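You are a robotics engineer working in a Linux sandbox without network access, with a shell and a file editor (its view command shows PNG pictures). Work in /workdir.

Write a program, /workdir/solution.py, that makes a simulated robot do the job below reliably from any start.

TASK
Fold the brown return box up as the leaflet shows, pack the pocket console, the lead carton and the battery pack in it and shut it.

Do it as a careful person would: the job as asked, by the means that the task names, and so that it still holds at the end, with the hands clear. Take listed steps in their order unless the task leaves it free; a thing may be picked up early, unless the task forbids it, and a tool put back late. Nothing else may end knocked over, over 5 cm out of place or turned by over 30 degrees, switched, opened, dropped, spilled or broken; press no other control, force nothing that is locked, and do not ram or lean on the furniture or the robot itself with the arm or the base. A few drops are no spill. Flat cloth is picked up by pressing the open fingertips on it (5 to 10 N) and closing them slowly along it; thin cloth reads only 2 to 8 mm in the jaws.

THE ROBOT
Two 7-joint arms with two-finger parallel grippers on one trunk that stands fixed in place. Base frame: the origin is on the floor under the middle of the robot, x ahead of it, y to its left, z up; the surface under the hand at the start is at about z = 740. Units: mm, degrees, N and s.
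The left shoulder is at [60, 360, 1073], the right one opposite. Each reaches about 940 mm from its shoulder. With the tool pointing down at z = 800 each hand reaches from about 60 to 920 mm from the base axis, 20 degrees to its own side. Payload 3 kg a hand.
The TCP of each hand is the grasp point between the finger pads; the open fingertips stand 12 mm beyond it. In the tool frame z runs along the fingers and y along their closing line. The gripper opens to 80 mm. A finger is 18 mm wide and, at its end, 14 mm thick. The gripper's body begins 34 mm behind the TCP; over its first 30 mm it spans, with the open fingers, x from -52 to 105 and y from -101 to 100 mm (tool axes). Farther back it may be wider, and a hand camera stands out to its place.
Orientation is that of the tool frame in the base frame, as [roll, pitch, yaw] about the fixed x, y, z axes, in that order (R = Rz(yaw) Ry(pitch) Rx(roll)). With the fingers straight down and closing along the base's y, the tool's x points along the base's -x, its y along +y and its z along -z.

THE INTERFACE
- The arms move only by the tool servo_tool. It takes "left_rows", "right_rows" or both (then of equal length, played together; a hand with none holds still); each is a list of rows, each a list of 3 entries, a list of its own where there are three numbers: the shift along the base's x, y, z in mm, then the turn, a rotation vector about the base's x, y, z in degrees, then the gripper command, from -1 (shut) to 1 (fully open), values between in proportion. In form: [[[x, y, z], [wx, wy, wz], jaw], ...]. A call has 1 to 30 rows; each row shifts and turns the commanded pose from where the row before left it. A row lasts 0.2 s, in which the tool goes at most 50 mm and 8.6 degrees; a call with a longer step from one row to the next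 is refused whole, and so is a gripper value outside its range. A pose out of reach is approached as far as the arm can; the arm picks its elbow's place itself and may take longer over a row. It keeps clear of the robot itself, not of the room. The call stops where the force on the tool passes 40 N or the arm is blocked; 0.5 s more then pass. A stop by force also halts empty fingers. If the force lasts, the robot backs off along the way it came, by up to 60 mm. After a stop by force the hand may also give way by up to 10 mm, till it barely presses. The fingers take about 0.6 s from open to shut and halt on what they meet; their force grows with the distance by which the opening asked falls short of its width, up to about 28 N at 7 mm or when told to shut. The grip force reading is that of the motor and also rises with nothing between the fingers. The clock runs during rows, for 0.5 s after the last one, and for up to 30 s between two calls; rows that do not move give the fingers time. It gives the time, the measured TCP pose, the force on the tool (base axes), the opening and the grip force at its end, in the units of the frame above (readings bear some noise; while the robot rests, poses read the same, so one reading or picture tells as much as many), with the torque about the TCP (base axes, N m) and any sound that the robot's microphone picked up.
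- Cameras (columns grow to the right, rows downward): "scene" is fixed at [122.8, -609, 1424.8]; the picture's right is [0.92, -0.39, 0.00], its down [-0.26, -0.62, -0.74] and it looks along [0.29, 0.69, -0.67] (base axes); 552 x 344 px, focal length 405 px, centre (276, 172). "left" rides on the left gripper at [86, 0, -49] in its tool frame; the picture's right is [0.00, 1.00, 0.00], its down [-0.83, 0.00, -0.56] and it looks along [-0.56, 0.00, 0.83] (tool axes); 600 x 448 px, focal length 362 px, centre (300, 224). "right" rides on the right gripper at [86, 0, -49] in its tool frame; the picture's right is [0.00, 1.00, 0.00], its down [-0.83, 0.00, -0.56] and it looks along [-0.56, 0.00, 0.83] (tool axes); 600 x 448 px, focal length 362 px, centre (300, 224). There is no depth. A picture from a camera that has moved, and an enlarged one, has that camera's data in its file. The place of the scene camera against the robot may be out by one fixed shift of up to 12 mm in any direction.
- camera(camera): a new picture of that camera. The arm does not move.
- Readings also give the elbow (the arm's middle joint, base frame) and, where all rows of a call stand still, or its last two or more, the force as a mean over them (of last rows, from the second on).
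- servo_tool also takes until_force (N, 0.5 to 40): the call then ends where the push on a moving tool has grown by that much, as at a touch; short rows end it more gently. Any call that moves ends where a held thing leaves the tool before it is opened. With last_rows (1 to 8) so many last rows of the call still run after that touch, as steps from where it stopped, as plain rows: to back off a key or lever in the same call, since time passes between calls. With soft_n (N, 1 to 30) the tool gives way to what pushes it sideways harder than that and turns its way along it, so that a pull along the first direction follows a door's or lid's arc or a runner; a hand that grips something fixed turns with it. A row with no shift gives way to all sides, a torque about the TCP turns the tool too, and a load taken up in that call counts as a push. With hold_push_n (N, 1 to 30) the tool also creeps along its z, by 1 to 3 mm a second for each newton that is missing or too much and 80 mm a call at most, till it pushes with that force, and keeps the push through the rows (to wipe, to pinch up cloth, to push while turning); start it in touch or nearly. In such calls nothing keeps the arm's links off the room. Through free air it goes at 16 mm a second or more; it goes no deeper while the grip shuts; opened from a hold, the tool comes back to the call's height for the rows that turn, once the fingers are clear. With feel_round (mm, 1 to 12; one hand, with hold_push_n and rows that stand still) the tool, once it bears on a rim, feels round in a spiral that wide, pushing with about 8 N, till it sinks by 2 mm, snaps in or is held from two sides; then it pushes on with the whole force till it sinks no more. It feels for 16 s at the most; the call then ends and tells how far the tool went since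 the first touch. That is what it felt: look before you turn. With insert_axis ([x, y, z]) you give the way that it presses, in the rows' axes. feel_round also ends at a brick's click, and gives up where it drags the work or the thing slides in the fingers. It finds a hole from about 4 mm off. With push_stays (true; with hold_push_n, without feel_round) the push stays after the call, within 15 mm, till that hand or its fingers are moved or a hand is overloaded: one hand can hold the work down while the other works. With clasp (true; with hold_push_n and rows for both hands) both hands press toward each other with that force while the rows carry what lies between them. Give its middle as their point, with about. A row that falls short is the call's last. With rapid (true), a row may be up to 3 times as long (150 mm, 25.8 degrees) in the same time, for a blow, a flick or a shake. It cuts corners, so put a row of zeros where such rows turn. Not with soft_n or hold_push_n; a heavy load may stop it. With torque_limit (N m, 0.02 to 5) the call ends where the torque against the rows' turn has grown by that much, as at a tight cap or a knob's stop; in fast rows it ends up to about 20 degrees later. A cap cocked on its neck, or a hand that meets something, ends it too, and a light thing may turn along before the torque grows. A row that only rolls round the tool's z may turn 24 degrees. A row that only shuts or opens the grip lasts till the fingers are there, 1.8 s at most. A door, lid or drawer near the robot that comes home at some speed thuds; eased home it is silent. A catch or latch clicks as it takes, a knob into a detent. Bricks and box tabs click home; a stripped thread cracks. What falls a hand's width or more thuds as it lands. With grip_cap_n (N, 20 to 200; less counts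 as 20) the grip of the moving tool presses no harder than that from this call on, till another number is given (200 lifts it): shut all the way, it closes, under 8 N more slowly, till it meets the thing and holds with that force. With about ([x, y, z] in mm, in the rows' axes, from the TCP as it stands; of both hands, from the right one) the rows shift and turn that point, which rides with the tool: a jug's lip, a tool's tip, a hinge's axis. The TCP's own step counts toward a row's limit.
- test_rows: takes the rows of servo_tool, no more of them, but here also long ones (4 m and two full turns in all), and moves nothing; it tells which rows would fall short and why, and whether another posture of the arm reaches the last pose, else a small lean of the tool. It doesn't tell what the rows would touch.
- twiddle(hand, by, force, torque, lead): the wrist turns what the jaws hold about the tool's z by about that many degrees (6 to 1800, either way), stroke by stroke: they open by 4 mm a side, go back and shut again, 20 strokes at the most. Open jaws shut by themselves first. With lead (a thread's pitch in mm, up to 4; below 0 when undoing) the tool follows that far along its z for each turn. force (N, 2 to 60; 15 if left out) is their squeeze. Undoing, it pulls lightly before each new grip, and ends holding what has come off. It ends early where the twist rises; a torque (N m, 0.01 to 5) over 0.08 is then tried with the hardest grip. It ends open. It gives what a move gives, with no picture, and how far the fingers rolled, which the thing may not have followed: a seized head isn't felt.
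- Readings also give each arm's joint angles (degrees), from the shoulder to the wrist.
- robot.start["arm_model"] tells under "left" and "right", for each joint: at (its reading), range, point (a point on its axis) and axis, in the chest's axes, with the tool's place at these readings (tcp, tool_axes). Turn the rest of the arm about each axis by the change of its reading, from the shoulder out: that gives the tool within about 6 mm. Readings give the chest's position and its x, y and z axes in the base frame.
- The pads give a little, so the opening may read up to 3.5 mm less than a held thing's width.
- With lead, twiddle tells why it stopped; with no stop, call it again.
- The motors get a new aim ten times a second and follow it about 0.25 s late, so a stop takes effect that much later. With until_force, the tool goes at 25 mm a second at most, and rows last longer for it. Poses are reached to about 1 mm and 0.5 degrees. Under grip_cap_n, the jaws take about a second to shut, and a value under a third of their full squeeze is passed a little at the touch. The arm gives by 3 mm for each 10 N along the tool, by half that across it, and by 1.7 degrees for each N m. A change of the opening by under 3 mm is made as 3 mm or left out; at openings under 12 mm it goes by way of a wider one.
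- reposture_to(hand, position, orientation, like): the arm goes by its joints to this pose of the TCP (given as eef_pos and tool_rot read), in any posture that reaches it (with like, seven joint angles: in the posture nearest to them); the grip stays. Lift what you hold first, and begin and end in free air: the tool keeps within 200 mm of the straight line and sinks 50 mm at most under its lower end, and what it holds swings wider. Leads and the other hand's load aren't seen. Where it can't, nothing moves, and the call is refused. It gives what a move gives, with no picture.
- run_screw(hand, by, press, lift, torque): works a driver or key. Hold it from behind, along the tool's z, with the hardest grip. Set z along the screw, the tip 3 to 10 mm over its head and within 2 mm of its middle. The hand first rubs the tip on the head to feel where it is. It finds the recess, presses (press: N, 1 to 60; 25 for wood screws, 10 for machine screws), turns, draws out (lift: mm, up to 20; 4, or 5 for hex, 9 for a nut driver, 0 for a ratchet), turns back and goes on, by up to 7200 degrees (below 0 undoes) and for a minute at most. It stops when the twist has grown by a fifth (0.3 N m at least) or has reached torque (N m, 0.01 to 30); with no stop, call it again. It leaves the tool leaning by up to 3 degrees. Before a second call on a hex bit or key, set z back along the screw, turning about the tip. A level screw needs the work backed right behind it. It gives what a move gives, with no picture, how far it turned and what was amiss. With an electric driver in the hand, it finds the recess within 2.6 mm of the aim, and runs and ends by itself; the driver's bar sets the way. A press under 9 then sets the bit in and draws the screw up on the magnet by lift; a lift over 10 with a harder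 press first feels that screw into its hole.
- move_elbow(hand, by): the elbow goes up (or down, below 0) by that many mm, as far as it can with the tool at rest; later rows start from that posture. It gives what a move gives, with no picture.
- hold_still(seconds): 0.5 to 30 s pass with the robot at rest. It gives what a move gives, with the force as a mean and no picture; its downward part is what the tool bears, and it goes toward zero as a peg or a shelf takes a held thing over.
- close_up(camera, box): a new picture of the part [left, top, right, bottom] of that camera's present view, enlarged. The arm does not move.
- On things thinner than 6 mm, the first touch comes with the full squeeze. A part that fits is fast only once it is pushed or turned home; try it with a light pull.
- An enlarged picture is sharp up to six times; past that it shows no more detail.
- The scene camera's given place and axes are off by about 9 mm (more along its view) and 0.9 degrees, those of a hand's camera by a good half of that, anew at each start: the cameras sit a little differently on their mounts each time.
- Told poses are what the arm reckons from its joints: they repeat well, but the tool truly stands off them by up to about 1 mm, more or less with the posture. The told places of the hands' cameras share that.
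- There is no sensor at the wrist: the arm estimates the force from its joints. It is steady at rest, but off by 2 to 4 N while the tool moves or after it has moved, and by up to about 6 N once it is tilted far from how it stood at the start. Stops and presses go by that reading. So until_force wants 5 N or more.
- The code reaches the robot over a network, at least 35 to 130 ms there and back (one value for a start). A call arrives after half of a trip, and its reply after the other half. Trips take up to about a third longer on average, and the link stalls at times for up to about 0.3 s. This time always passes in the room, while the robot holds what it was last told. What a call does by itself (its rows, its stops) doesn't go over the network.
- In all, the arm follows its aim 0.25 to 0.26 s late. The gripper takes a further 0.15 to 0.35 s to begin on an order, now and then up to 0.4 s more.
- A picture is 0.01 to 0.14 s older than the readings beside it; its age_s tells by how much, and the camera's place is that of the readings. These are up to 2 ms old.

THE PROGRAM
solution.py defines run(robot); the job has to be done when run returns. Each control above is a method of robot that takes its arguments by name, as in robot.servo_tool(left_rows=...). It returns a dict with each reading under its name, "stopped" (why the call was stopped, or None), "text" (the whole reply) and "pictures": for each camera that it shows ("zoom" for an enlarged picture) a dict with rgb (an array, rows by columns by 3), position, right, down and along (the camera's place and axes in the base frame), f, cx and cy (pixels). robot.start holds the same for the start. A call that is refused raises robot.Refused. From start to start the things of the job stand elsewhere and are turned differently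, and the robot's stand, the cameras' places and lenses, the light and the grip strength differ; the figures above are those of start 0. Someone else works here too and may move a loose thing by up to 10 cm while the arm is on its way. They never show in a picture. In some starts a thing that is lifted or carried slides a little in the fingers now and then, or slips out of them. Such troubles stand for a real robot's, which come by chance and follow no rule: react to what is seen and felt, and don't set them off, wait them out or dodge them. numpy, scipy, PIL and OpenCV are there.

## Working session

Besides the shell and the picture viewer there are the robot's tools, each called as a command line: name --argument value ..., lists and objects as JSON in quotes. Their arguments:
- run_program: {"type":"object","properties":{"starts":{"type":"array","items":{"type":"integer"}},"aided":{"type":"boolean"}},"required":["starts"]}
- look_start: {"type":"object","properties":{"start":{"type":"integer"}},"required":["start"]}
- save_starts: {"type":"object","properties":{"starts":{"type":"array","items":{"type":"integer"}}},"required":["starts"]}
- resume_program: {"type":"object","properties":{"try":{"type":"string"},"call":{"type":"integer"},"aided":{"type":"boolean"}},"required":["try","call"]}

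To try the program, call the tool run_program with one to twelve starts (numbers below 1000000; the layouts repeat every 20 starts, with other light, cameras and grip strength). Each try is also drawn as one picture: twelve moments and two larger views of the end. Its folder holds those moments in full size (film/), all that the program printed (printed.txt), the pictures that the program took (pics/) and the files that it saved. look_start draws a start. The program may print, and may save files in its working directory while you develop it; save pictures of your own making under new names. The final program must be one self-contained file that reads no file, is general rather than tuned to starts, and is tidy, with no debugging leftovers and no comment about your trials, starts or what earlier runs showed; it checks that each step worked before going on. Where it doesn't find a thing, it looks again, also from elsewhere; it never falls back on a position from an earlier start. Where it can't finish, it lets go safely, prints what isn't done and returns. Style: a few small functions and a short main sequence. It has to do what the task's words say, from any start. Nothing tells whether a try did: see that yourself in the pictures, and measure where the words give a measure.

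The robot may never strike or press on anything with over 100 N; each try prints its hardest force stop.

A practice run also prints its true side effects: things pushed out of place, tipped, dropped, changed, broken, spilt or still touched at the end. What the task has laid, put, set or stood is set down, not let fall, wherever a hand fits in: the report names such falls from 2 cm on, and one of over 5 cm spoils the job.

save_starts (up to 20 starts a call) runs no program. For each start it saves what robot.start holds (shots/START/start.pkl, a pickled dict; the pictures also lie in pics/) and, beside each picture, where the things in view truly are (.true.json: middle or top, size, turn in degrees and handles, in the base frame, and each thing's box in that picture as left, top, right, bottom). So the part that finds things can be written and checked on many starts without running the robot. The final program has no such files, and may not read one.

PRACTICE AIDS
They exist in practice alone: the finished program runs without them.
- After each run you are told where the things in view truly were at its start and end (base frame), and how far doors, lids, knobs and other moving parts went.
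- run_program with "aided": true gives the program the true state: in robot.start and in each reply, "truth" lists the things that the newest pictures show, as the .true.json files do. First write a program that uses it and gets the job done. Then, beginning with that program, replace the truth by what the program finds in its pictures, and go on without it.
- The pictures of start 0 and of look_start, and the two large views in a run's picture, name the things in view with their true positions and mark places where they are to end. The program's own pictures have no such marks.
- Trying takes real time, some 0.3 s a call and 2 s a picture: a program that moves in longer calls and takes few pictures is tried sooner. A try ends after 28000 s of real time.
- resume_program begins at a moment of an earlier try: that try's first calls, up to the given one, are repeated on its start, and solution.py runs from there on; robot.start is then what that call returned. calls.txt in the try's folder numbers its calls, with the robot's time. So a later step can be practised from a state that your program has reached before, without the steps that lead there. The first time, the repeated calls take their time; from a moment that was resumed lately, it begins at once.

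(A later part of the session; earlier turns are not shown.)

```bash
cd /workdir; cat > solution.py <<'EOF'
import numpy as np, os, json
from scipy.spatial.transform import Rotation as Rot
from PIL import Image
def R_of(rpy): return Rot.from_euler('xyz', rpy, degrees=True).as_matrix()
DOWN = np.diag([-1.,1,-1])
def run(robot):
    print(os.getcwd(), os.listdir('.'), os.path.exists('/workdir/tmp'))
    st = robot.start
    def go(hand, p, R, jaw=1):
        nonlocal st
        p0=np.array(st[hand+'_eef_pos']); R0=R_of(st[hand+'_tool_rot'])
        d=np.array(p)-p0; w=Rot.from_matrix(R@R0.T).as_rotvec(degrees=True)
        n=int(max(np.linalg.norm(d)/40, np.linalg.norm(w)/7))+1
        st=robot.servo_tool(**{hand+'_rows':[[list(d/n),list(w/n),jaw]]*n})
        print(st['text']); print(st.keys(), st.get('pictures',{}).keys())
    for t in st['truth']: print(t)
    go('right',[450,-400,1100],DOWN)
    go('left',[400,80,1080],Rot.from_euler('y',-15,degrees=True).as_matrix()@DOWN)
    r=robot.camera(camera='left'); print(r['text'])
    for b in [(0,100,300,324),(300,100,600,324),(150,200,450,424)]:
        r=robot.close_up(camera='left',box=list(b)); print(r['text'])
    go('left',[450,80,1000],Rot.from_euler('y',-10,degrees=True).as_matrix()@DOWN)
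    r=robot.camera(camera='left')
    go('left',[350,170,1100],Rot.from_euler('y',34,degrees=True).as_matrix()@DOWN)
    r=robot.camera(camera='left')
    for t in r['truth']: print(t)
    for b in [(0,0,300,224),(300,0,600,224),(0,200,300,424),(300,200,600,424)]:
        r=robot.close_up(camera='left',box=list(b))
    r=robot.camera(camera='scene')
EOF
```

```text
(no output)
```

run_program --starts '[0]' --aided true

```text
start 0: the program ran to its end; ended at 8 s after 15 calls; force stops 0; side effects: none; picture: runs/003_start0/film.png
truly, at the start (base frame, mm): brown return box middle [416.0, 124.0, 741.0], turned -13.0 degrees; pocket console middle [365.0, -288.0, 757.0], turned -9.0 degrees; brown return box inside top [417.0, 126.0, 743.0], turned -13.0 degrees; lead carton middle [384.0, -200.0, 758.0], turned -16.0 degrees; battery pack middle [403.0, -117.0, 756.0], turned -6.0 degrees; box leaflet middle [769.0, 80.0, 873.0], turned -90.0 degrees; order board middle [382.0, -209.0, 744.0], turned -12.0 degrees; brown return box right back ear middle [558.0, 196.0, 741.0], turned to 0.0 degrees (shut 90.0, open 0.0); brown return box right lid wing middle [570.0, 297.0, 741.0], turned to 0.0 degrees (shut 90.0, open 0.0); brown return box right side middle [536.0, 97.0, 741.0], turned to 0.0 degrees (shut 90.0, open 0.0); brown return box back wall middle [439.0, 224.0, 741.0], turned to -0.0 degrees (shut 90.0, open 0.0); brown return box lid middle [460.0, 318.0, 741.0], turned to 0.0 degrees (shut 90.0, open 0.0); brown return box inner wall middle [381.0, -32.0, 741.0], turned to -0.0 degrees (shut 90.0, open 0.0); brown return box right front ear middle [513.0, -3.0, 741.0], turned to -0.0 degrees (shut 90.0, open 0.0);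 brown return box wall top middle [388.0, -4.0, 741.0], turned to -0.0 degrees (shut 90.0, open 0.0); yellow cloth middle [749.0, -363.0, 766.0], its own corners [[750.0, -381.0, 741.0], [741.0, -258.0, 741.0], [727.0, -443.0, 755.0], [770.0, -477.0, 741.0]], 20% lying open
truly, at the end (base frame, mm): brown return box middle [416.0, 124.0, 741.0], turned -13.0 degrees; pocket console middle [365.0, -288.0, 757.0], turned -9.0 degrees; brown return box inside top [417.0, 126.0, 743.0], turned -13.0 degrees; lead carton middle [384.0, -200.0, 758.0], turned -16.0 degrees; battery pack middle [403.0, -117.0, 756.0], turned -6.0 degrees; brown return box left side middle [297.0, 151.0, 741.0], turned to 0.0 degrees (shut 90.0, open 0.0); brown return box left back ear middle [320.0, 250.0, 741.0], turned to 0.0 degrees (shut 90.0, open 0.0); brown return box back wall middle [439.0, 224.0, 741.0], turned to -0.0 degrees (shut 90.0, open 0.0); brown return box left front ear middle [275.0, 51.0, 741.0], turned to -0.0 degrees (shut 90.0, open 0.0); brown return box front wall middle [394.0, 24.0, 741.0], turned to -0.0 degrees (shut 90.0, open 0.0); brown return box left lid wing middle [352.0, 346.0, 741.0], turned to 0.0 degrees (shut 90.0, open 0.0); brown return box wall top middle [388.0, -4.0, 741.0], turned to -0.0 degrees (shut 90.0, open 0.0); brown return box lid middle [460.0, 318.0, 741.0], turned to 0.0 degrees (shut 90.0, open 0.0); order board middle [382.0, -209.0, 744.0], turned -12.0 degrees; brown return box right side middle [536.0, 97.0, 741.0], turned to 0.0 degrees (shut 90.0, open 0.0); brown return box inner wall middle [381.0, -32.0, 741.0], turned to -0.0 degrees (shut 90.0, open 0.0)
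truly, parts that move: brown return box right back ear turns from 90 (shut) to 0 (open) degrees: 0 at the start, 0 to 0 on the way, 0 at the end; brown return box right lid wing turns from 90 (shut) to 0 (open) degrees: 0 at the start, 0 to 0 on the way, 0 at the end; brown return box right side turns from 90 (shut) to 0 (open) degrees: 0 at the start, 0 to 0 on the way, 0 at the end; brown return box back wall turns from 90 (shut) to 0 (open) degrees: -0 at the start, -0 to -0 on the way, -0 at the end; brown return box lid turns from 90 (shut) to 0 (open) degrees: 0 at the start, 0 to 0 on the way, 0 at the end; brown return box inner wall turns from 90 (shut) to 0 (open) degrees: -0 at the start, -0 to -0 on the way, -0 at the end; brown return box right front ear turns from 90 (shut) to 0 (open) degrees: -0 at the start, -0 to -0 on the way, -0 at the end; brown return box wall top turns from 90 (shut) to 0 (open) degrees: -0 at the start, -0 to -0 on the way, -0 at the end
0, 743.0], 'size': [166.0, 116.0], 'yaw': -13.0}
{'name': 'lead carton', 'centre': [384.0, -200.0, 758.0], 'size': [85.0, 42.0, 20.0], 'yaw': -16.0, 'tilt': 0, 'foot_top_z': [748.0, 768.0]}
{'name': 'battery pack', 'centre': [403.0, -117.0, 756.0], 'size': [58.0, 44.0, 17.0], 'yaw': -6.0, 'tilt': 0, 'foot_top_z': [748.0, 765.0]}
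{'name': 'brown return box left side', 'centre': [297.0, 151.0, 741.0], 'moves': 'turns', 'axis': [0.22, 0.98, 0.0], 'pivot': [322.0, 145.0, 741.0], 'now': 0.0, 'shut_open': [90.0, 0.0]}
{'name': 'brown return box left back ear', 'centre': [320.0, 250.0, 741.0], 'handles': [[335.0, 269.0, 741.0]], 'moves': 'turns', 'axis': [0.98, -0.22, 0.0], 'pivot': [313.0, 222.0, 741.0], 'now': 0.0, 'shut_open': [90.0, 0.0]}
{'name': 'brown return box back wall', 'centre': [439.0, 224.0, 741.0], 'moves': 'turns', 'axis': [0.98, -0.22, 0.0], 'pivot': [433.0, 199.0, 741.0], 'now': -0.0, 'shut_open': [90.0, 0.0]}
{'name': 'brown return box left front ear', 'centre': [275.0, 51.0, 741.0], 'handles': [[280.0, 27.0, 741.0]], 'moves': 'turns', 'axis': [-0.98, 0.22, 0.0], 'pivot': [281.0, 80.0, 741.0], 'now': -0.0, 'shut_open': [90.0, 0.0]}
{'name': 'brown return box front wall', 'centre': [394.0, 24.0, 741.0], 'moves': 'turns', 'axis': [-0.98, 0.22, 0.0], 'pivot': [400.0, 49.0, 741.0], 'now': -0.0, 'shut_open': [90.0, 0.0]}
{'name': 'brown return box left lid wing', 'centre': [352.0, 346.0, 741.0], 'handles': [[340.0, 361.0, 741.0]], 'moves': 'turns', 'axis': [0.22, 0.98, 0.0], 'pivot': [371.0, 339.0, 741.0], 'now': 0.0, 'shut_open': [90.0, 0.0]}
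{'name': 'brown return box wall top', 'centre': [388.0, -4.0, 741.0], 'moves': 'turns', 'axis': [-0.98, 0.22, 0.0], 'pivot': [388.0, 0.0, 741.0], 'now': -0.0, 'shut_open': [90.0, 0.0]}
{'name': 'brown return box lid', 'centre': [460.0, 318.0, 741.0], 'moves': 'turns', 'axis': [0.98, -0.22, 0.0], 'pivot': [445.0, 248.0, 741.0], 'now': 0.0, 'shut_open': [90.0, 0.0]}
{'name': 'order board', 'centre': [382.0, -209.0, 744.0], 'size': [150.0, 280.0, 8.0], 'yaw': -12.0, 'tilt': 0, 'foot_top_z': [740.0, 748.0]}
{'name': 'brown return box right side', 'centre': [536.0, 97.0, 741.0], 'moves': 'turns', 'axis': [-0.22, -0.98, 0.0], 'pivot': [511.0, 103.0, 741.0], 'now': 0.0, 'shut_open': [90.0, 0.0]}
{'name': 'brown return box inner wall', 'centre': [381.0, -32.0, 741.0], 'handles': [[378.0, -48.0, 741.0]], 'moves': 'turns', 'axis': [-0.98, 0.22, 0.0], 'pivot': [387.0, -7.0, 741.0], 'now': -0.0, 'shut_open': [90.0, 0.0]}
```

```bash
cd /workdir; ls -R runs/003_start0 | head -80; cat runs/003_start0/calls.txt; head -c 6000 runs/003_start0/printed.txt
```

```text
runs/003_start0:
calls.txt
film
film.png
pics
printed.txt
solution.py

runs/003_start0/film:
00_0s.png
01_0s.png
02_5s.png
03_5s.png
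04_5s.png
05_5s.png
06_8s.png
07_8s.png
08_8s.png
09_8s.png
10_8s.png
11_8s.png

runs/003_start0/pics:
000_left.json
000_left.png
000_right.json
000_right.png
000_scene.json
000_scene.png
003_left.json
003_left.png
004_zoom.json
004_zoom.png
005_zoom.json
005_zoom.png
006_zoom.json
006_zoom.png
009_left.json
009_left.png
011_left.json
011_left.png
012_zoom.json
012_zoom.png
013_zoom.json
013_zoom.png
014_zoom.json
014_zoom.png
015_zoom.json
015_zoom.png
016_scene.json
016_scene.png
1 1.6 s servo_tool
2 3.6 s servo_tool
3 3.7 s camera
4 3.8 s close_up
5 4.0 s close_up
6 4.1 s close_up
7 5.3 s servo_tool
8 5.4 s camera
9 7.4 s servo_tool
10 7.5 s camera
11 7.6 s close_up
12 7.8 s close_up
13 7.9 s close_up
14 8.0 s close_up
15 8.1 s camera
/workdir/runs/003_start0 ['.link', 'solution.py', 'printed.txt', 'pics'] True
{'name': 'brown return box', 'centre': [416.0, 124.0, 741.0], 'size': [193.0, 153.0, 3.0], 'yaw': -13.0, 'tilt': 0, 'foot_top_z': [740.0, 743.0]}
{'name': 'pocket console', 'centre': [365.0, -288.0, 757.0], 'size': [112.0, 54.0, 18.0], 'yaw': -9.0, 'tilt': 0, 'foot_top_z': [748.0, 766.0]}
{'name': 'brown return box inside', 'top': [417.0, 126.0, 743.0], 'size': [166.0, 116.0], 'yaw': -13.0}
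{'name': 'lead carton', 'centre': [384.0, -200.0, 758.0], 'size': [85.0, 42.0, 20.0], 'yaw': -16.0, 'tilt': 0, 'foot_top_z': [748.0, 768.0]}
{'name': 'battery pack', 'centre': [403.0, -117.0, 756.0], 'size': [58.0, 44.0, 17.0], 'yaw': -6.0, 'tilt': 0, 'foot_top_z': [748.0, 765.0]}
{'name': 'box leaflet', 'centre': [769.0, 80.0, 873.0], 'size': [420.0, 193.0, 265.0], 'yaw': -90.0, 'tilt': 0, 'foot_top_z': [740.0, 1005.0]}
{'name': 'order board', 'centre': [382.0, -209.0, 744.0], 'size': [150.0, 280.0, 8.0], 'yaw': -12.0, 'tilt': 0, 'foot_top_z': [740.0, 748.0]}
{'name': 'brown return box right back ear', 'centre': [558.0, 196.0, 741.0], 'handles': [[559.0, 219.0, 741.0]], 'moves': 'turns', 'axis': [0.98, -0.22, 0.0], 'pivot': [552.0, 168.0, 741.0], 'now': 0.0, 'shut_open': [90.0, 0.0]}
{'name': 'brown return box right lid wing', 'centre': [570.0, 297.0, 741.0], 'handles': [[588.0, 305.0, 741.0]], 'moves': 'turns', 'axis': [-0.22, -0.98, 0.0], 'pivot': [550.0, 298.0, 741.0], 'now': 0.0, 'shut_open': [90.0, 0.0]}
{'name': 'brown return box right side', 'centre': [536.0, 97.0, 741.0], 'moves': 'turns', 'axis': [-0.22, -0.98, 0.0], 'pivot': [511.0, 103.0, 741.0], 'now': 0.0, 'shut_open': [90.0, 0.0]}
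{'name': 'brown return box back wall', 'centre': [439.0, 224.0, 741.0], 'moves': 'turns', 'axis': [0.98, -0.22, 0.0], 'pivot': [433.0, 199.0, 741.0], 'now': -0.0, 'shut_open': [90.0, 0.0]}
{'name': 'brown return box lid', 'centre': [460.0, 318.0, 741.0], 'moves': 'turns', 'axis': [0.98, -0.22, 0.0], 'pivot': [445.0, 248.0, 741.0], 'now': 0.0, 'shut_open': [90.0, 0.0]}
{'name': 'brown return box inner wall', 'centre': [381.0, -32.0, 741.0], 'handles': [[378.0, -48.0, 741.0]], 'moves': 'turns', 'axis': [-0.98, 0.22, 0.0], 'pivot': [387.0, -7.0, 741.0], 'now': -0.0, 'shut_open': [90.0, 0.0]}
{'name': 'brown return box right front ear', 'centre': [513.0, -3.0, 741.0], 'handles': [[504.0, -24.0, 741.0]], 'moves': 'turns', 'axis': [-0.98, 0.22, 0.0], 'pivot': [520.0, 26.0, 741.0], 'now': -0.0, 'shut_open': [90.0, 0.0]}
{'name': 'brown return box wall top', 'centre': [388.0, -4.0, 741.0], 'moves': 'turns', 'axis': [-0.98, 0.22, 0.0], 'pivot': [388.0, 0.0, 741.0], 'now': -0.0, 'shut_open': [90.0, 0.0]}
{'name': 'yellow cloth', 'centre': [749.0, -363.0, 766.0], 'corners': [[678.0, -418.0, 746.0], [782.0, -482.0, 754.0], [794.0, -286.0, 744.0], [741.0, -258.0, 741.0]], 'top_z': 823.0, 'own_corners': [[750.0, -381.0, 741.0], [741.0, -258.0, 741.0], [727.0, -443.0, 755.0], [770.0, -477.0, 741.0]], 'lies_open': 0.2}
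time_s: 1.6
left_eef_pos: [611.2, 205.4, 1076.7]
left_tool_rot: [-180.0, -0.1, -180.0]
left_force: [0.4, 1.1, -0.3]
left_ft_torque: [-0.09, 0.01, 0.05]
left_opening: 80.1
left_finger_force: 0.1
left_joint angles: [11.1, 4.0, 4.7, 112.6, -0.3, 63.4, 16.0]
left_elbow: [160.8, 332.8, 1382.1]
right_eef_pos: [449.1, -399.8, 1100.6]
right_tool_rot: [179.8, 0.1, -179.9]
right_force: [2.2, 0.3, -0.1]
right_ft_torque: [0.08, 0.41, 0.09]
right_opening: 80.1
right_finger_force: 0.0
right_joint angles: [0.0, -29.2, -5.3, 143.2, -2.6, 65.8, -3.6]
right_elbow: [-22.0, -368.0, 1388.9]
right joints allow a turn about the tool's z of: [180.0, -260.0]
chest position: [0.2, 0.1, 1073.0]
chest axes: [[1.0, -0.0001, -0.0001], [0.0001, 1.0, -0.0001], [0.0001, 0.0001, 1.0]]
dict_keys(['stopped', 'text', 'time_s', 'left_eef_pos', 'left_tool_rot', 'left_force', 'left_ft_torque', 'left_opening', 'left_finger_force', 'left_joint angles', 'left_elbow', 'right_eef_pos', 'right_tool_rot', 'right_force', 'right_ft_torque', 'right_opening', 'right_finger_force', 'right_joint angles', 'right_elbow', "right joints allow a turn about the tool's z of", 'chest position', 'chest axes', 'truth', 'pictures']) dict_keys([])
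time_s: 3.6
left_eef_pos: [399.8, 80.2, 1080.1]
left_tool_rot: [-180.0, 15.4, -179.9]
left_force: [0.2, 2.1, 0.5]
left_ft_torque: [0.01, 0.03, -0.04]
left_opening: 80.1
left_finger_force: 0.1
left_joint angles: [21.3, -26.5, 20.3, 146.5, -1.5, 46.8, 41.6]
left_elbow: [-17.1, 359.9, 1390.0]
right_eef_pos: [449.8, -399.5, 1099.4]
right_tool_rot: [180.0, 0.0, -180.0]
right_force: [1.5, 0.4, 0.5]
right_ft_torque: [0.12, 0.12, -0.02]
right_opening: 80.1
right_finger_force: 0.1
right_joint angles: [0.0, -29.0, -5.2, 143.2, -2.7, 65.8, -3.5]
right_elbow: [-21.0, -367.2, 1388.9]
left joints allow a turn about the tool's z of: [290.0, -120.0]
chest position: [0.3, 0.1, 1073.0]
chest axes: [[1.0, 0.0, -0.0002], [0.0, 1.0, 0.0], [0.0002, 0.0, 1.0]]
dict_keys(['stopped', 'text', 'time_s', 'left_eef_pos', 'left_tool_rot', 'left_force', 'left_ft_torque', 'left_opening', 'left_finger_force', 'left_joint angles', 'left_elbow', 'right_eef_pos', 'right_tool_rot', 'right_force', 'right_ft_torque', 'right_opening', 'right_finger_force', 'right_joint angles', 'right_elbow', "left joints allow a turn about the tool's z of", 'chest position', 'chest axes', 'truth', 'pictures']) dict_keys([])
taken
2.00 times; it has an f, cx and cy of its own
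2.00 times; it has an f, cx and cy of its own
2.00 times; it has an f, cx and cy of its own
time_s: 5.3
left_eef_pos: [449.6, 79.5, 1000.6]
left_tool_rot: [-180.0, 9.7, 180.0]
left_force: [-0.7, 1.1, 1.1]
left_ft_torque: [-0.05, -0.1, -0.1]
left_opening: 80.1
left_finger_force: 0.0
left_joint angles: [17.7, -9.9, 19.3, 142.9, -4.0, 38.8, 39.9]
left_elbow: [72.9, 327.0, 1398.0]
right_eef_pos: [449.0, -400.1, 1100.1]
right_tool_rot: [180.0, 0.0, -180.0]
right_force: [0.0, -0.8, 0.5]
right_ft_torque: [0.09, 0.01, -0.04]
right_opening: 80.1
ri
```

View /workdir/runs/003_start0/film.png

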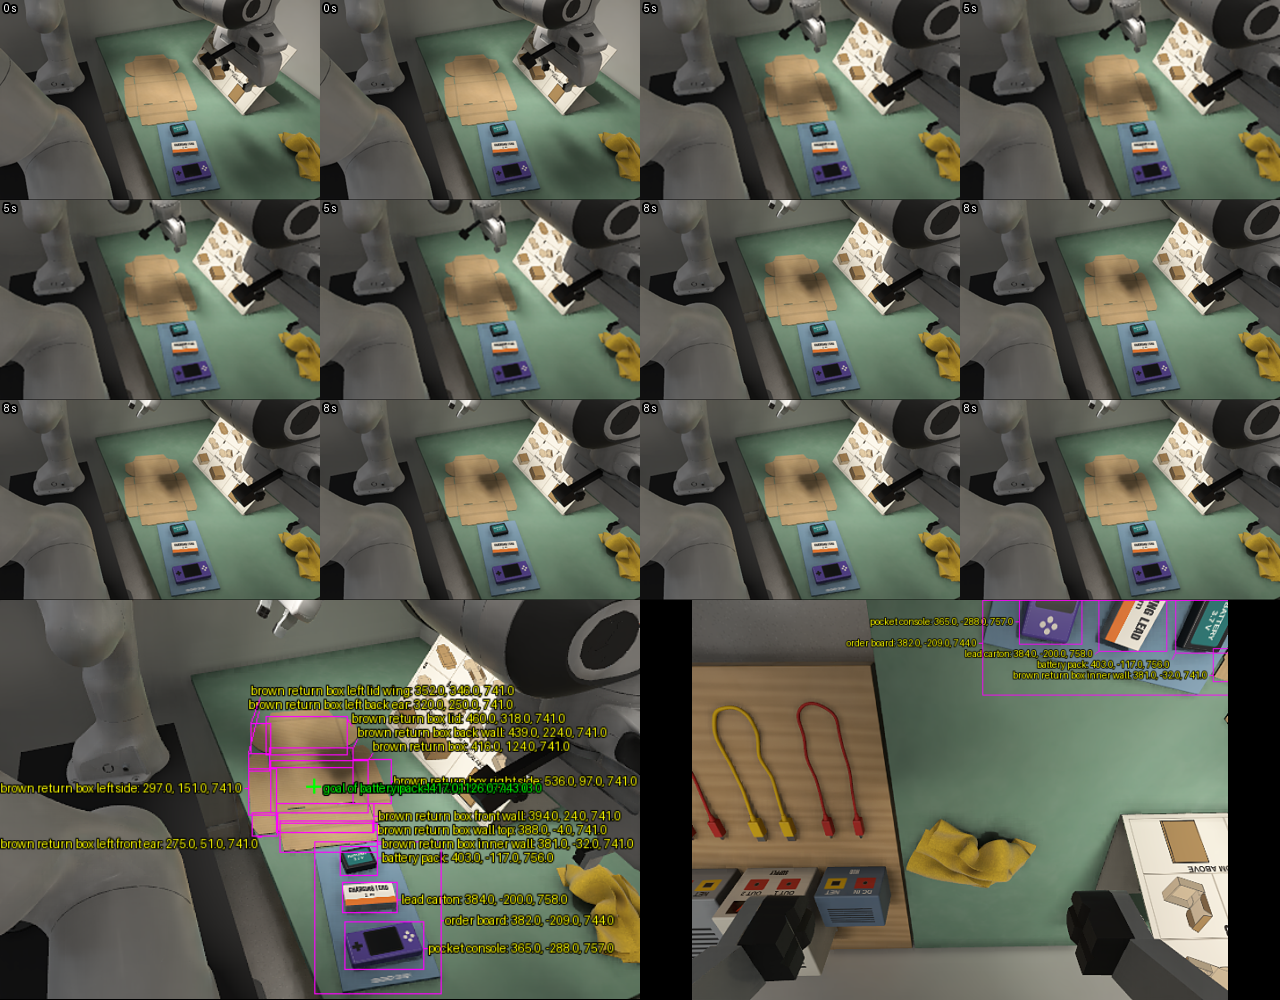

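```bash
cd /workdir; cat > tmp/mont.py <<'EOF'
import sys
from PIL import Image, ImageDraw
out=sys.argv[1]; cols=int(sys.argv[2]); scale=float(sys.argv[3]); files=sys.argv[4:]
ims=[]
for f in files:
    rot=f.startswith('r:')
    f=f[2:] if rot else f
    im=Image.open(f).convert('RGB')
    if rot: im=im.rotate(180)
    im=im.resize((int(im.width*scale),int(im.height*scale)),Image.LANCZOS)
    ImageDraw.Draw(im).text((3,3),f.split('/')[-1],fill=(255,255,0))
    ims.append(im)
w=max(i.width for i in ims); h=max(i.height for i in ims)
M=Image.new('RGB',(w*cols,h*((len(ims)+cols-1)//cols)))
for k,i in enumerate(ims): M.paste(i,((k%cols)*w,(k//cols)*h))
M.save(out)
EOF
P=runs/003_start0/pics; python3 tmp/mont.py tmp/m.png 2 1.3 r:$P/003_left.png r:$P/009_left.png r:$P/004_zoom.png r:$P/005_zoom.png;  python3 tmp/mont.py tmp/m2.png 2 1.3 $P/012_zoom.png $P/013_zoom.png $P/014_zoom.png $P/015_zoom.png
```

```text
(no output)
```

View /workdir/tmp/m.png

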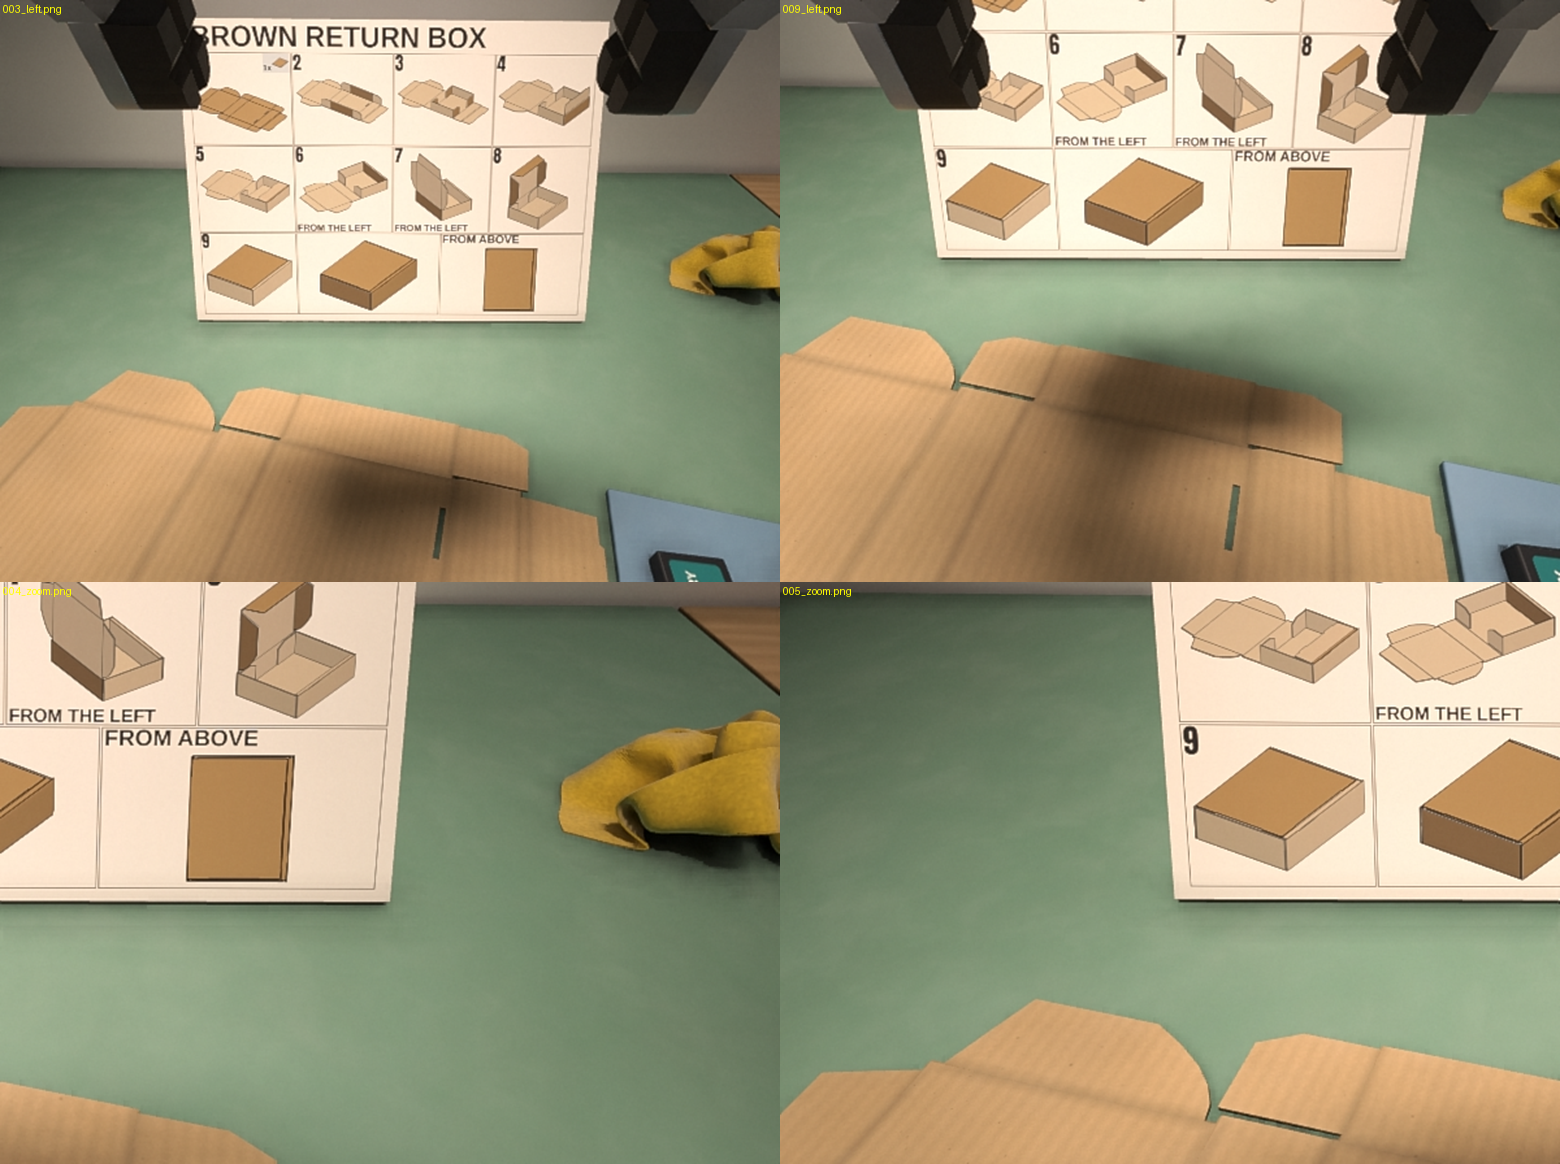

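View /workdir/tmp/m2.png

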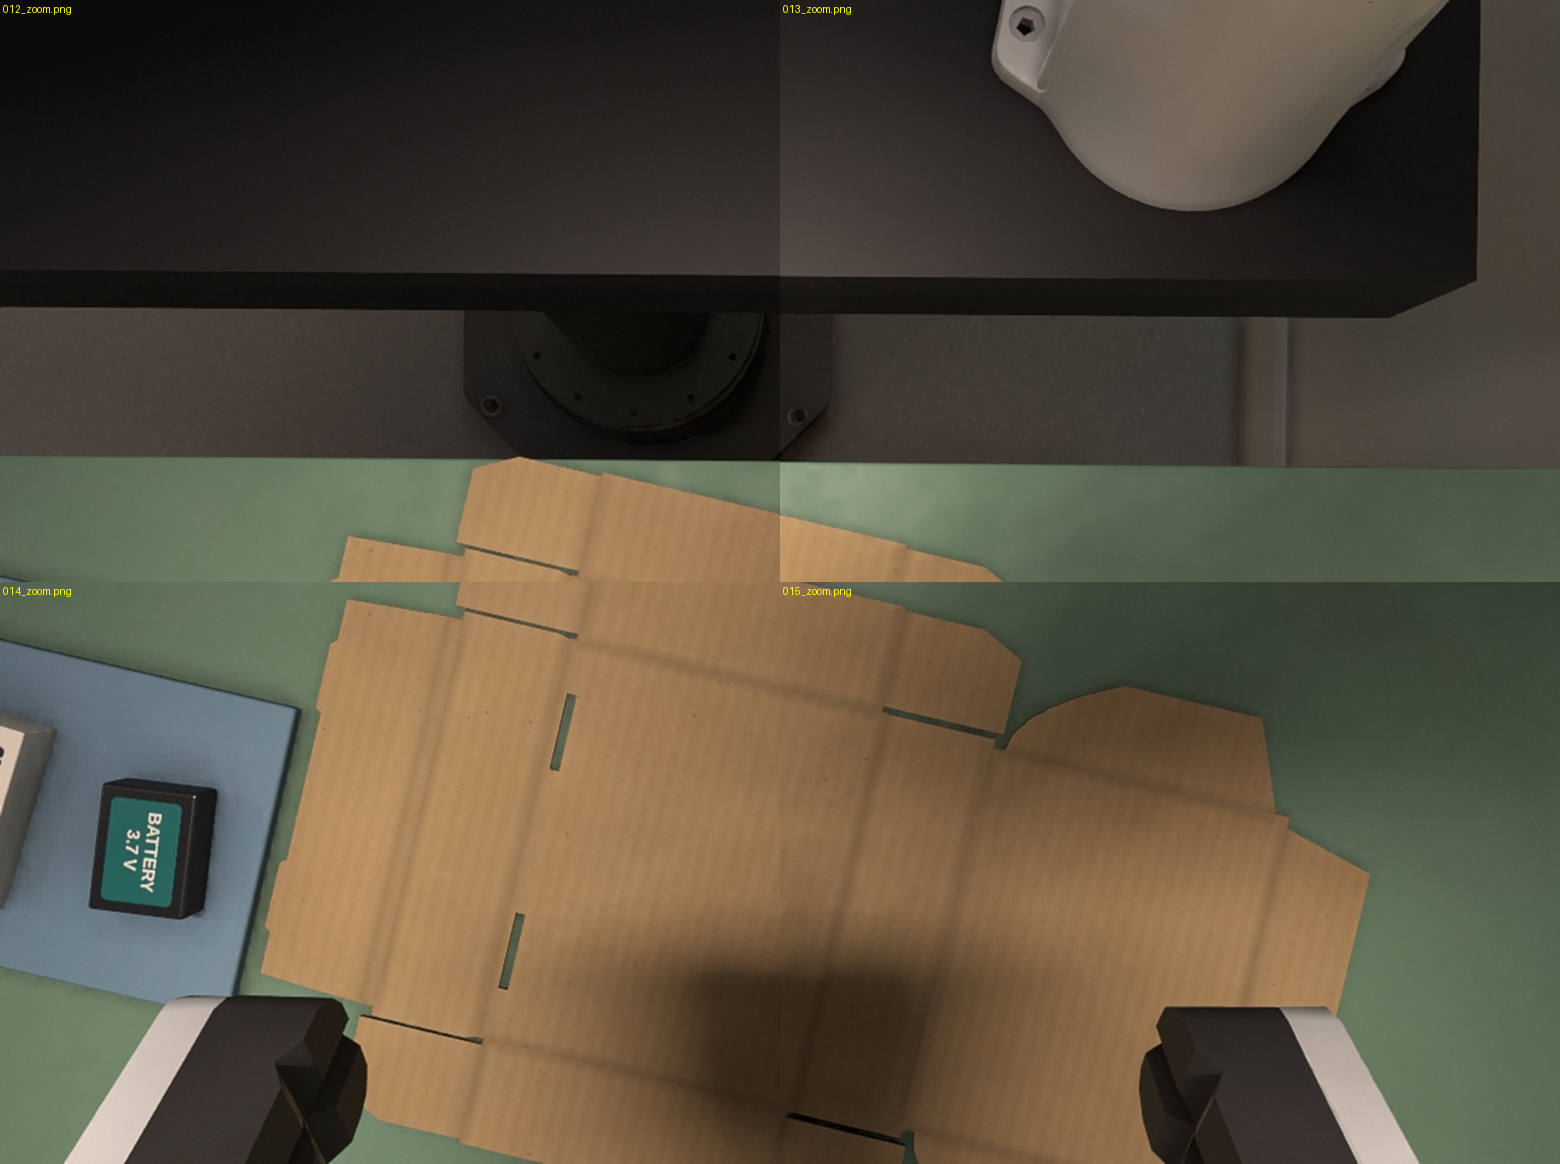

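```bash
cd /workdir; cat > solution.py <<'EOF'
import numpy as np, os, json
from scipy.spatial.transform import Rotation as Rot
from PIL import Image
def R_of(rpy): return Rot.from_euler('xyz', rpy, degrees=True).as_matrix()
def Ry(a): return Rot.from_euler('y',a,degrees=True).as_matrix()
def Rz(a): return Rot.from_euler('z',a,degrees=True).as_matrix()
def Rx(a): return Rot.from_euler('x',a,degrees=True).as_matrix()
DOWN = np.diag([-1.,1,-1])
def run(robot):
    st = robot.start
    def go(hand, p, R, jaw=1):
        nonlocal st
        for k in range(2):
            p0=np.array(st[hand+'_eef_pos']); R0=R_of(st[hand+'_tool_rot'])
            d=np.array(p)-p0; w=Rot.from_matrix(R@R0.T).as_rotvec(degrees=True)
            n=int(max(np.linalg.norm(d)/30, np.linalg.norm(w)/6))+1
            st=robot.servo_tool(**{hand+'_rows':[[list(d/n),list(w/n),jaw]]*n})
        st=robot.hold_still(seconds=0.5)
        print(hand,st[hand+'_eef_pos'],st[hand+'_tool_rot'],st['stopped'])
    go('right',[450,-400,1100],DOWN)
    go('left',[400,80,1080],Ry(-15)@DOWN)
    for r in range(2):
        for c in range(4):
            robot.close_up(camera='left',box=[140+c*77,255+r*72,140+c*77+96,255+r*72+72])
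    go('left',[400,200,1120],Rz(-13)@Ry(15)@DOWN)
    robot.camera(camera='left')
    for x in (380,460):
      for y in (20,160,330):
        go('left',[x,y,900],Rz(-13)@Ry(20)@DOWN)
        robot.camera(camera='left')
        robot.close_up(camera='left',box=[150,60,450,284])
    # look at the other gripper
    go('left',[450,120,1000],Rz(-90)@Ry(-56)@DOWN)
    go('right',[450,-120,960],DOWN)
    robot.camera(camera='left'); robot.close_up(camera='left',box=[200,150,400,300])
    go('right',[450,-120,960],Rz(90)@DOWN)
    robot.camera(camera='left'); robot.close_up(camera='left',box=[200,150,400,300])
    go('right',[450,-120,960],Rz(90)@DOWN,-1)
    robot.camera(camera='left'); robot.close_up(camera='left',box=[200,150,400,300])
    robot.camera(camera='right')
EOF
```

```text
(no output)
```

run_program --starts '[0]' --aided true

```text
start 0: the program ran to its end; ended at 59 s after 67 calls; force stops 0; side effects: none; picture: runs/004_start0/film.png
truly, at the start (base frame, mm): brown return box middle [416.0, 124.0, 741.0], turned -13.0 degrees; pocket console middle [365.0, -288.0, 757.0], turned -9.0 degrees; brown return box inside top [417.0, 126.0, 743.0], turned -13.0 degrees; lead carton middle [384.0, -200.0, 758.0], turned -16.0 degrees; battery pack middle [403.0, -117.0, 756.0], turned -6.0 degrees; box leaflet middle [769.0, 80.0, 873.0], turned -90.0 degrees; order board middle [382.0, -209.0, 744.0], turned -12.0 degrees; brown return box right back ear middle [558.0, 196.0, 741.0], turned to 0.0 degrees (shut 90.0, open 0.0); brown return box right lid wing middle [570.0, 297.0, 741.0], turned to 0.0 degrees (shut 90.0, open 0.0); brown return box right side middle [536.0, 97.0, 741.0], turned to 0.0 degrees (shut 90.0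, open 0.0); brown return box back wall middle [439.0, 224.0, 741.0], turned to -0.0 degrees (shut 90.0, open 0.0); brown return box lid middle [460.0, 318.0, 741.0], turned to 0.0 degrees (shut 90.0, open 0.0); brown return box inner wall middle [381.0, -32.0, 741.0], turned to -0.0 degrees (shut 90.0, open 0.0); brown return box right front ear middle [513.0, -3.0, 741.0], turned to -0.0 degrees (shut 90.0, open 0.0); brown return box wall top middle [388.0, -4.0, 741.0], turned to -0.0 degrees (shut 90.0, open 0.0); yellow cloth middle [749.0, -363.0, 766.0], its own corners [[750.0, -381.0, 741.0], [741.0, -258.0, 741.0], [727.0, -443.0, 755.0], [770.0, -477.0, 741.0]], 20% lying open
truly, at the end (base frame, mm): brown return box middle [416.0, 124.0, 741.0], turned -13.0 degrees; pocket console middle [365.0, -288.0, 757.0], turned -9.0 degrees; brown return box inside top [417.0, 126.0, 743.0], turned -13.0 degrees; lead carton middle [384.0, -200.0, 758.0], turned -16.0 degrees; battery pack middle [403.0, -117.0, 756.0], turned -6.0 degrees; order board middle [382.0, -209.0, 744.0], turned -12.0 degrees; brown return box inner wall middle [381.0, -32.0, 741.0], turned to -0.0 degrees (shut 90.0, open 0.0); brown return box wall top middle [388.0, -4.0, 741.0], turned to -0.0 degrees (shut 90.0, open 0.0); brown return box right front ear middle [513.0, -3.0, 741.0], turned to -0.0 degrees (shut 90.0, open 0.0); brown return box front wall middle [394.0, 24.0, 741.0], turned to -0.0 degrees (shut 90.0, open 0.0); brown return box right side middle [536.0, 97.0, 741.0], turned to 0.0 degrees (shut 90.0, open 0.0); brown return box back wall middle [439.0, 224.0, 741.0], turned to -0.0 degrees (shut 90.0, open 0.0); brown return box right back ear middle [558.0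, 196.0, 741.0], turned to 0.0 degrees (shut 90.0, open 0.0); brown return box left side middle [297.0, 151.0, 741.0], turned to 0.0 degrees (shut 90.0, open 0.0); brown return box left back ear middle [320.0, 250.0, 741.0], turned to 0.0 degrees (shut 90.0, open 0.0); brown return box left front ear middle [275.0, 51.0, 741.0], turned to -0.0 degrees (shut 90.0, open 0.0)
truly, parts that move: brown return box right back ear turns from 90 (shut) to 0 (open) degrees: 0 at the start, 0 to 0 on the way, 0 at the end; brown return box right lid wing turns from 90 (shut) to 0 (open) degrees: 0 at the start, 0 to 0 on the way, 0 at the end; brown return box right side turns from 90 (shut) to 0 (open) degrees: 0 at the start, 0 to 0 on the way, 0 at the end; brown return box back wall turns from 90 (shut) to 0 (open) degrees: -0 at the start, -0 to -0 on the way, -0 at the end; brown return box lid turns from 90 (shut) to 0 (open) degrees: 0 at the start, 0 to 0 on the way, 0 at the end; brown return box inner wall turns from 90 (shut) to 0 (open) degrees: -0 at the start, -0 to -0 on the way, -0 at the end; brown return box right front ear turns from 90 (shut) to 0 (open) degrees: -0 at the start, -0 to -0 on the way, -0 at the end; brown return box wall top turns from 90 (shut) to 0 (open) degrees: -0 at the start, -0 to -0 on the way, -0 at the end
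right [449.5, -400.2, 1099.7] [180.0, 0.0, 180.0] None
left [400.3, 79.6, 1080.5] [-179.8, 15.0, -179.9] None
left [400.1, 200.3, 1119.9] [179.7, -15.4, 166.9] None
left [380.5, 19.3, 900.6] [-180.0, -20.1, 167.4] None
left [379.7, 159.6, 899.8] [-179.9, -20.0, 166.9] None
left [380.3, 329.6, 900.2] [179.7, -19.9, 167.0] None
left [460.4, 20.4, 899.7] [-180.0, -20.0, 167.0] None
left [459.9, 159.8, 900.2] [-180.0, -20.0, 166.9] None
left [460.0, 329.9, 899.9] [179.9, -20.1, 166.9] None
left [450.2, 120.9, 999.6] [-179.4, 56.3, 90.5] None
right [449.7, -120.3, 960.3] [-179.8, 0.0, 179.9] None
right [450.5, -120.7, 960.4] [-179.9, -0.1, -90.3] None
right [450.7, -119.9, 959.6] [-179.9, -0.1, -89.9] None
```

```bash
cd /workdir; P=runs/004_start0/pics; ls $P | grep png | tr '\n' ' '; F=$(ls $P/*zoom.png | head -8 | tac | sed 's/^/r:/'); python3 tmp/mont.py tmp/m.png 4 0.75 $F; F=$(ls $P/*.png | tail -7); python3 tmp/mont.py tmp/m2.png 3 0.9 $F
```

```text
000_left.png 000_right.png 000_scene.png 008_zoom.png 009_zoom.png 010_zoom.png 011_zoom.png 012_zoom.png 013_zoom.png 014_zoom.png 015_zoom.png 020_left.png 025_left.png 026_zoom.png 030_left.png 031_zoom.png 036_left.png 037_zoom.png 042_left.png 043_zoom.png 047_left.png 048_zoom.png 053_left.png 054_zoom.png 063_left.png 064_zoom.png 069_left.png 070_zoom.png 075_left.png 076_zoom.png 077_right.png 
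```

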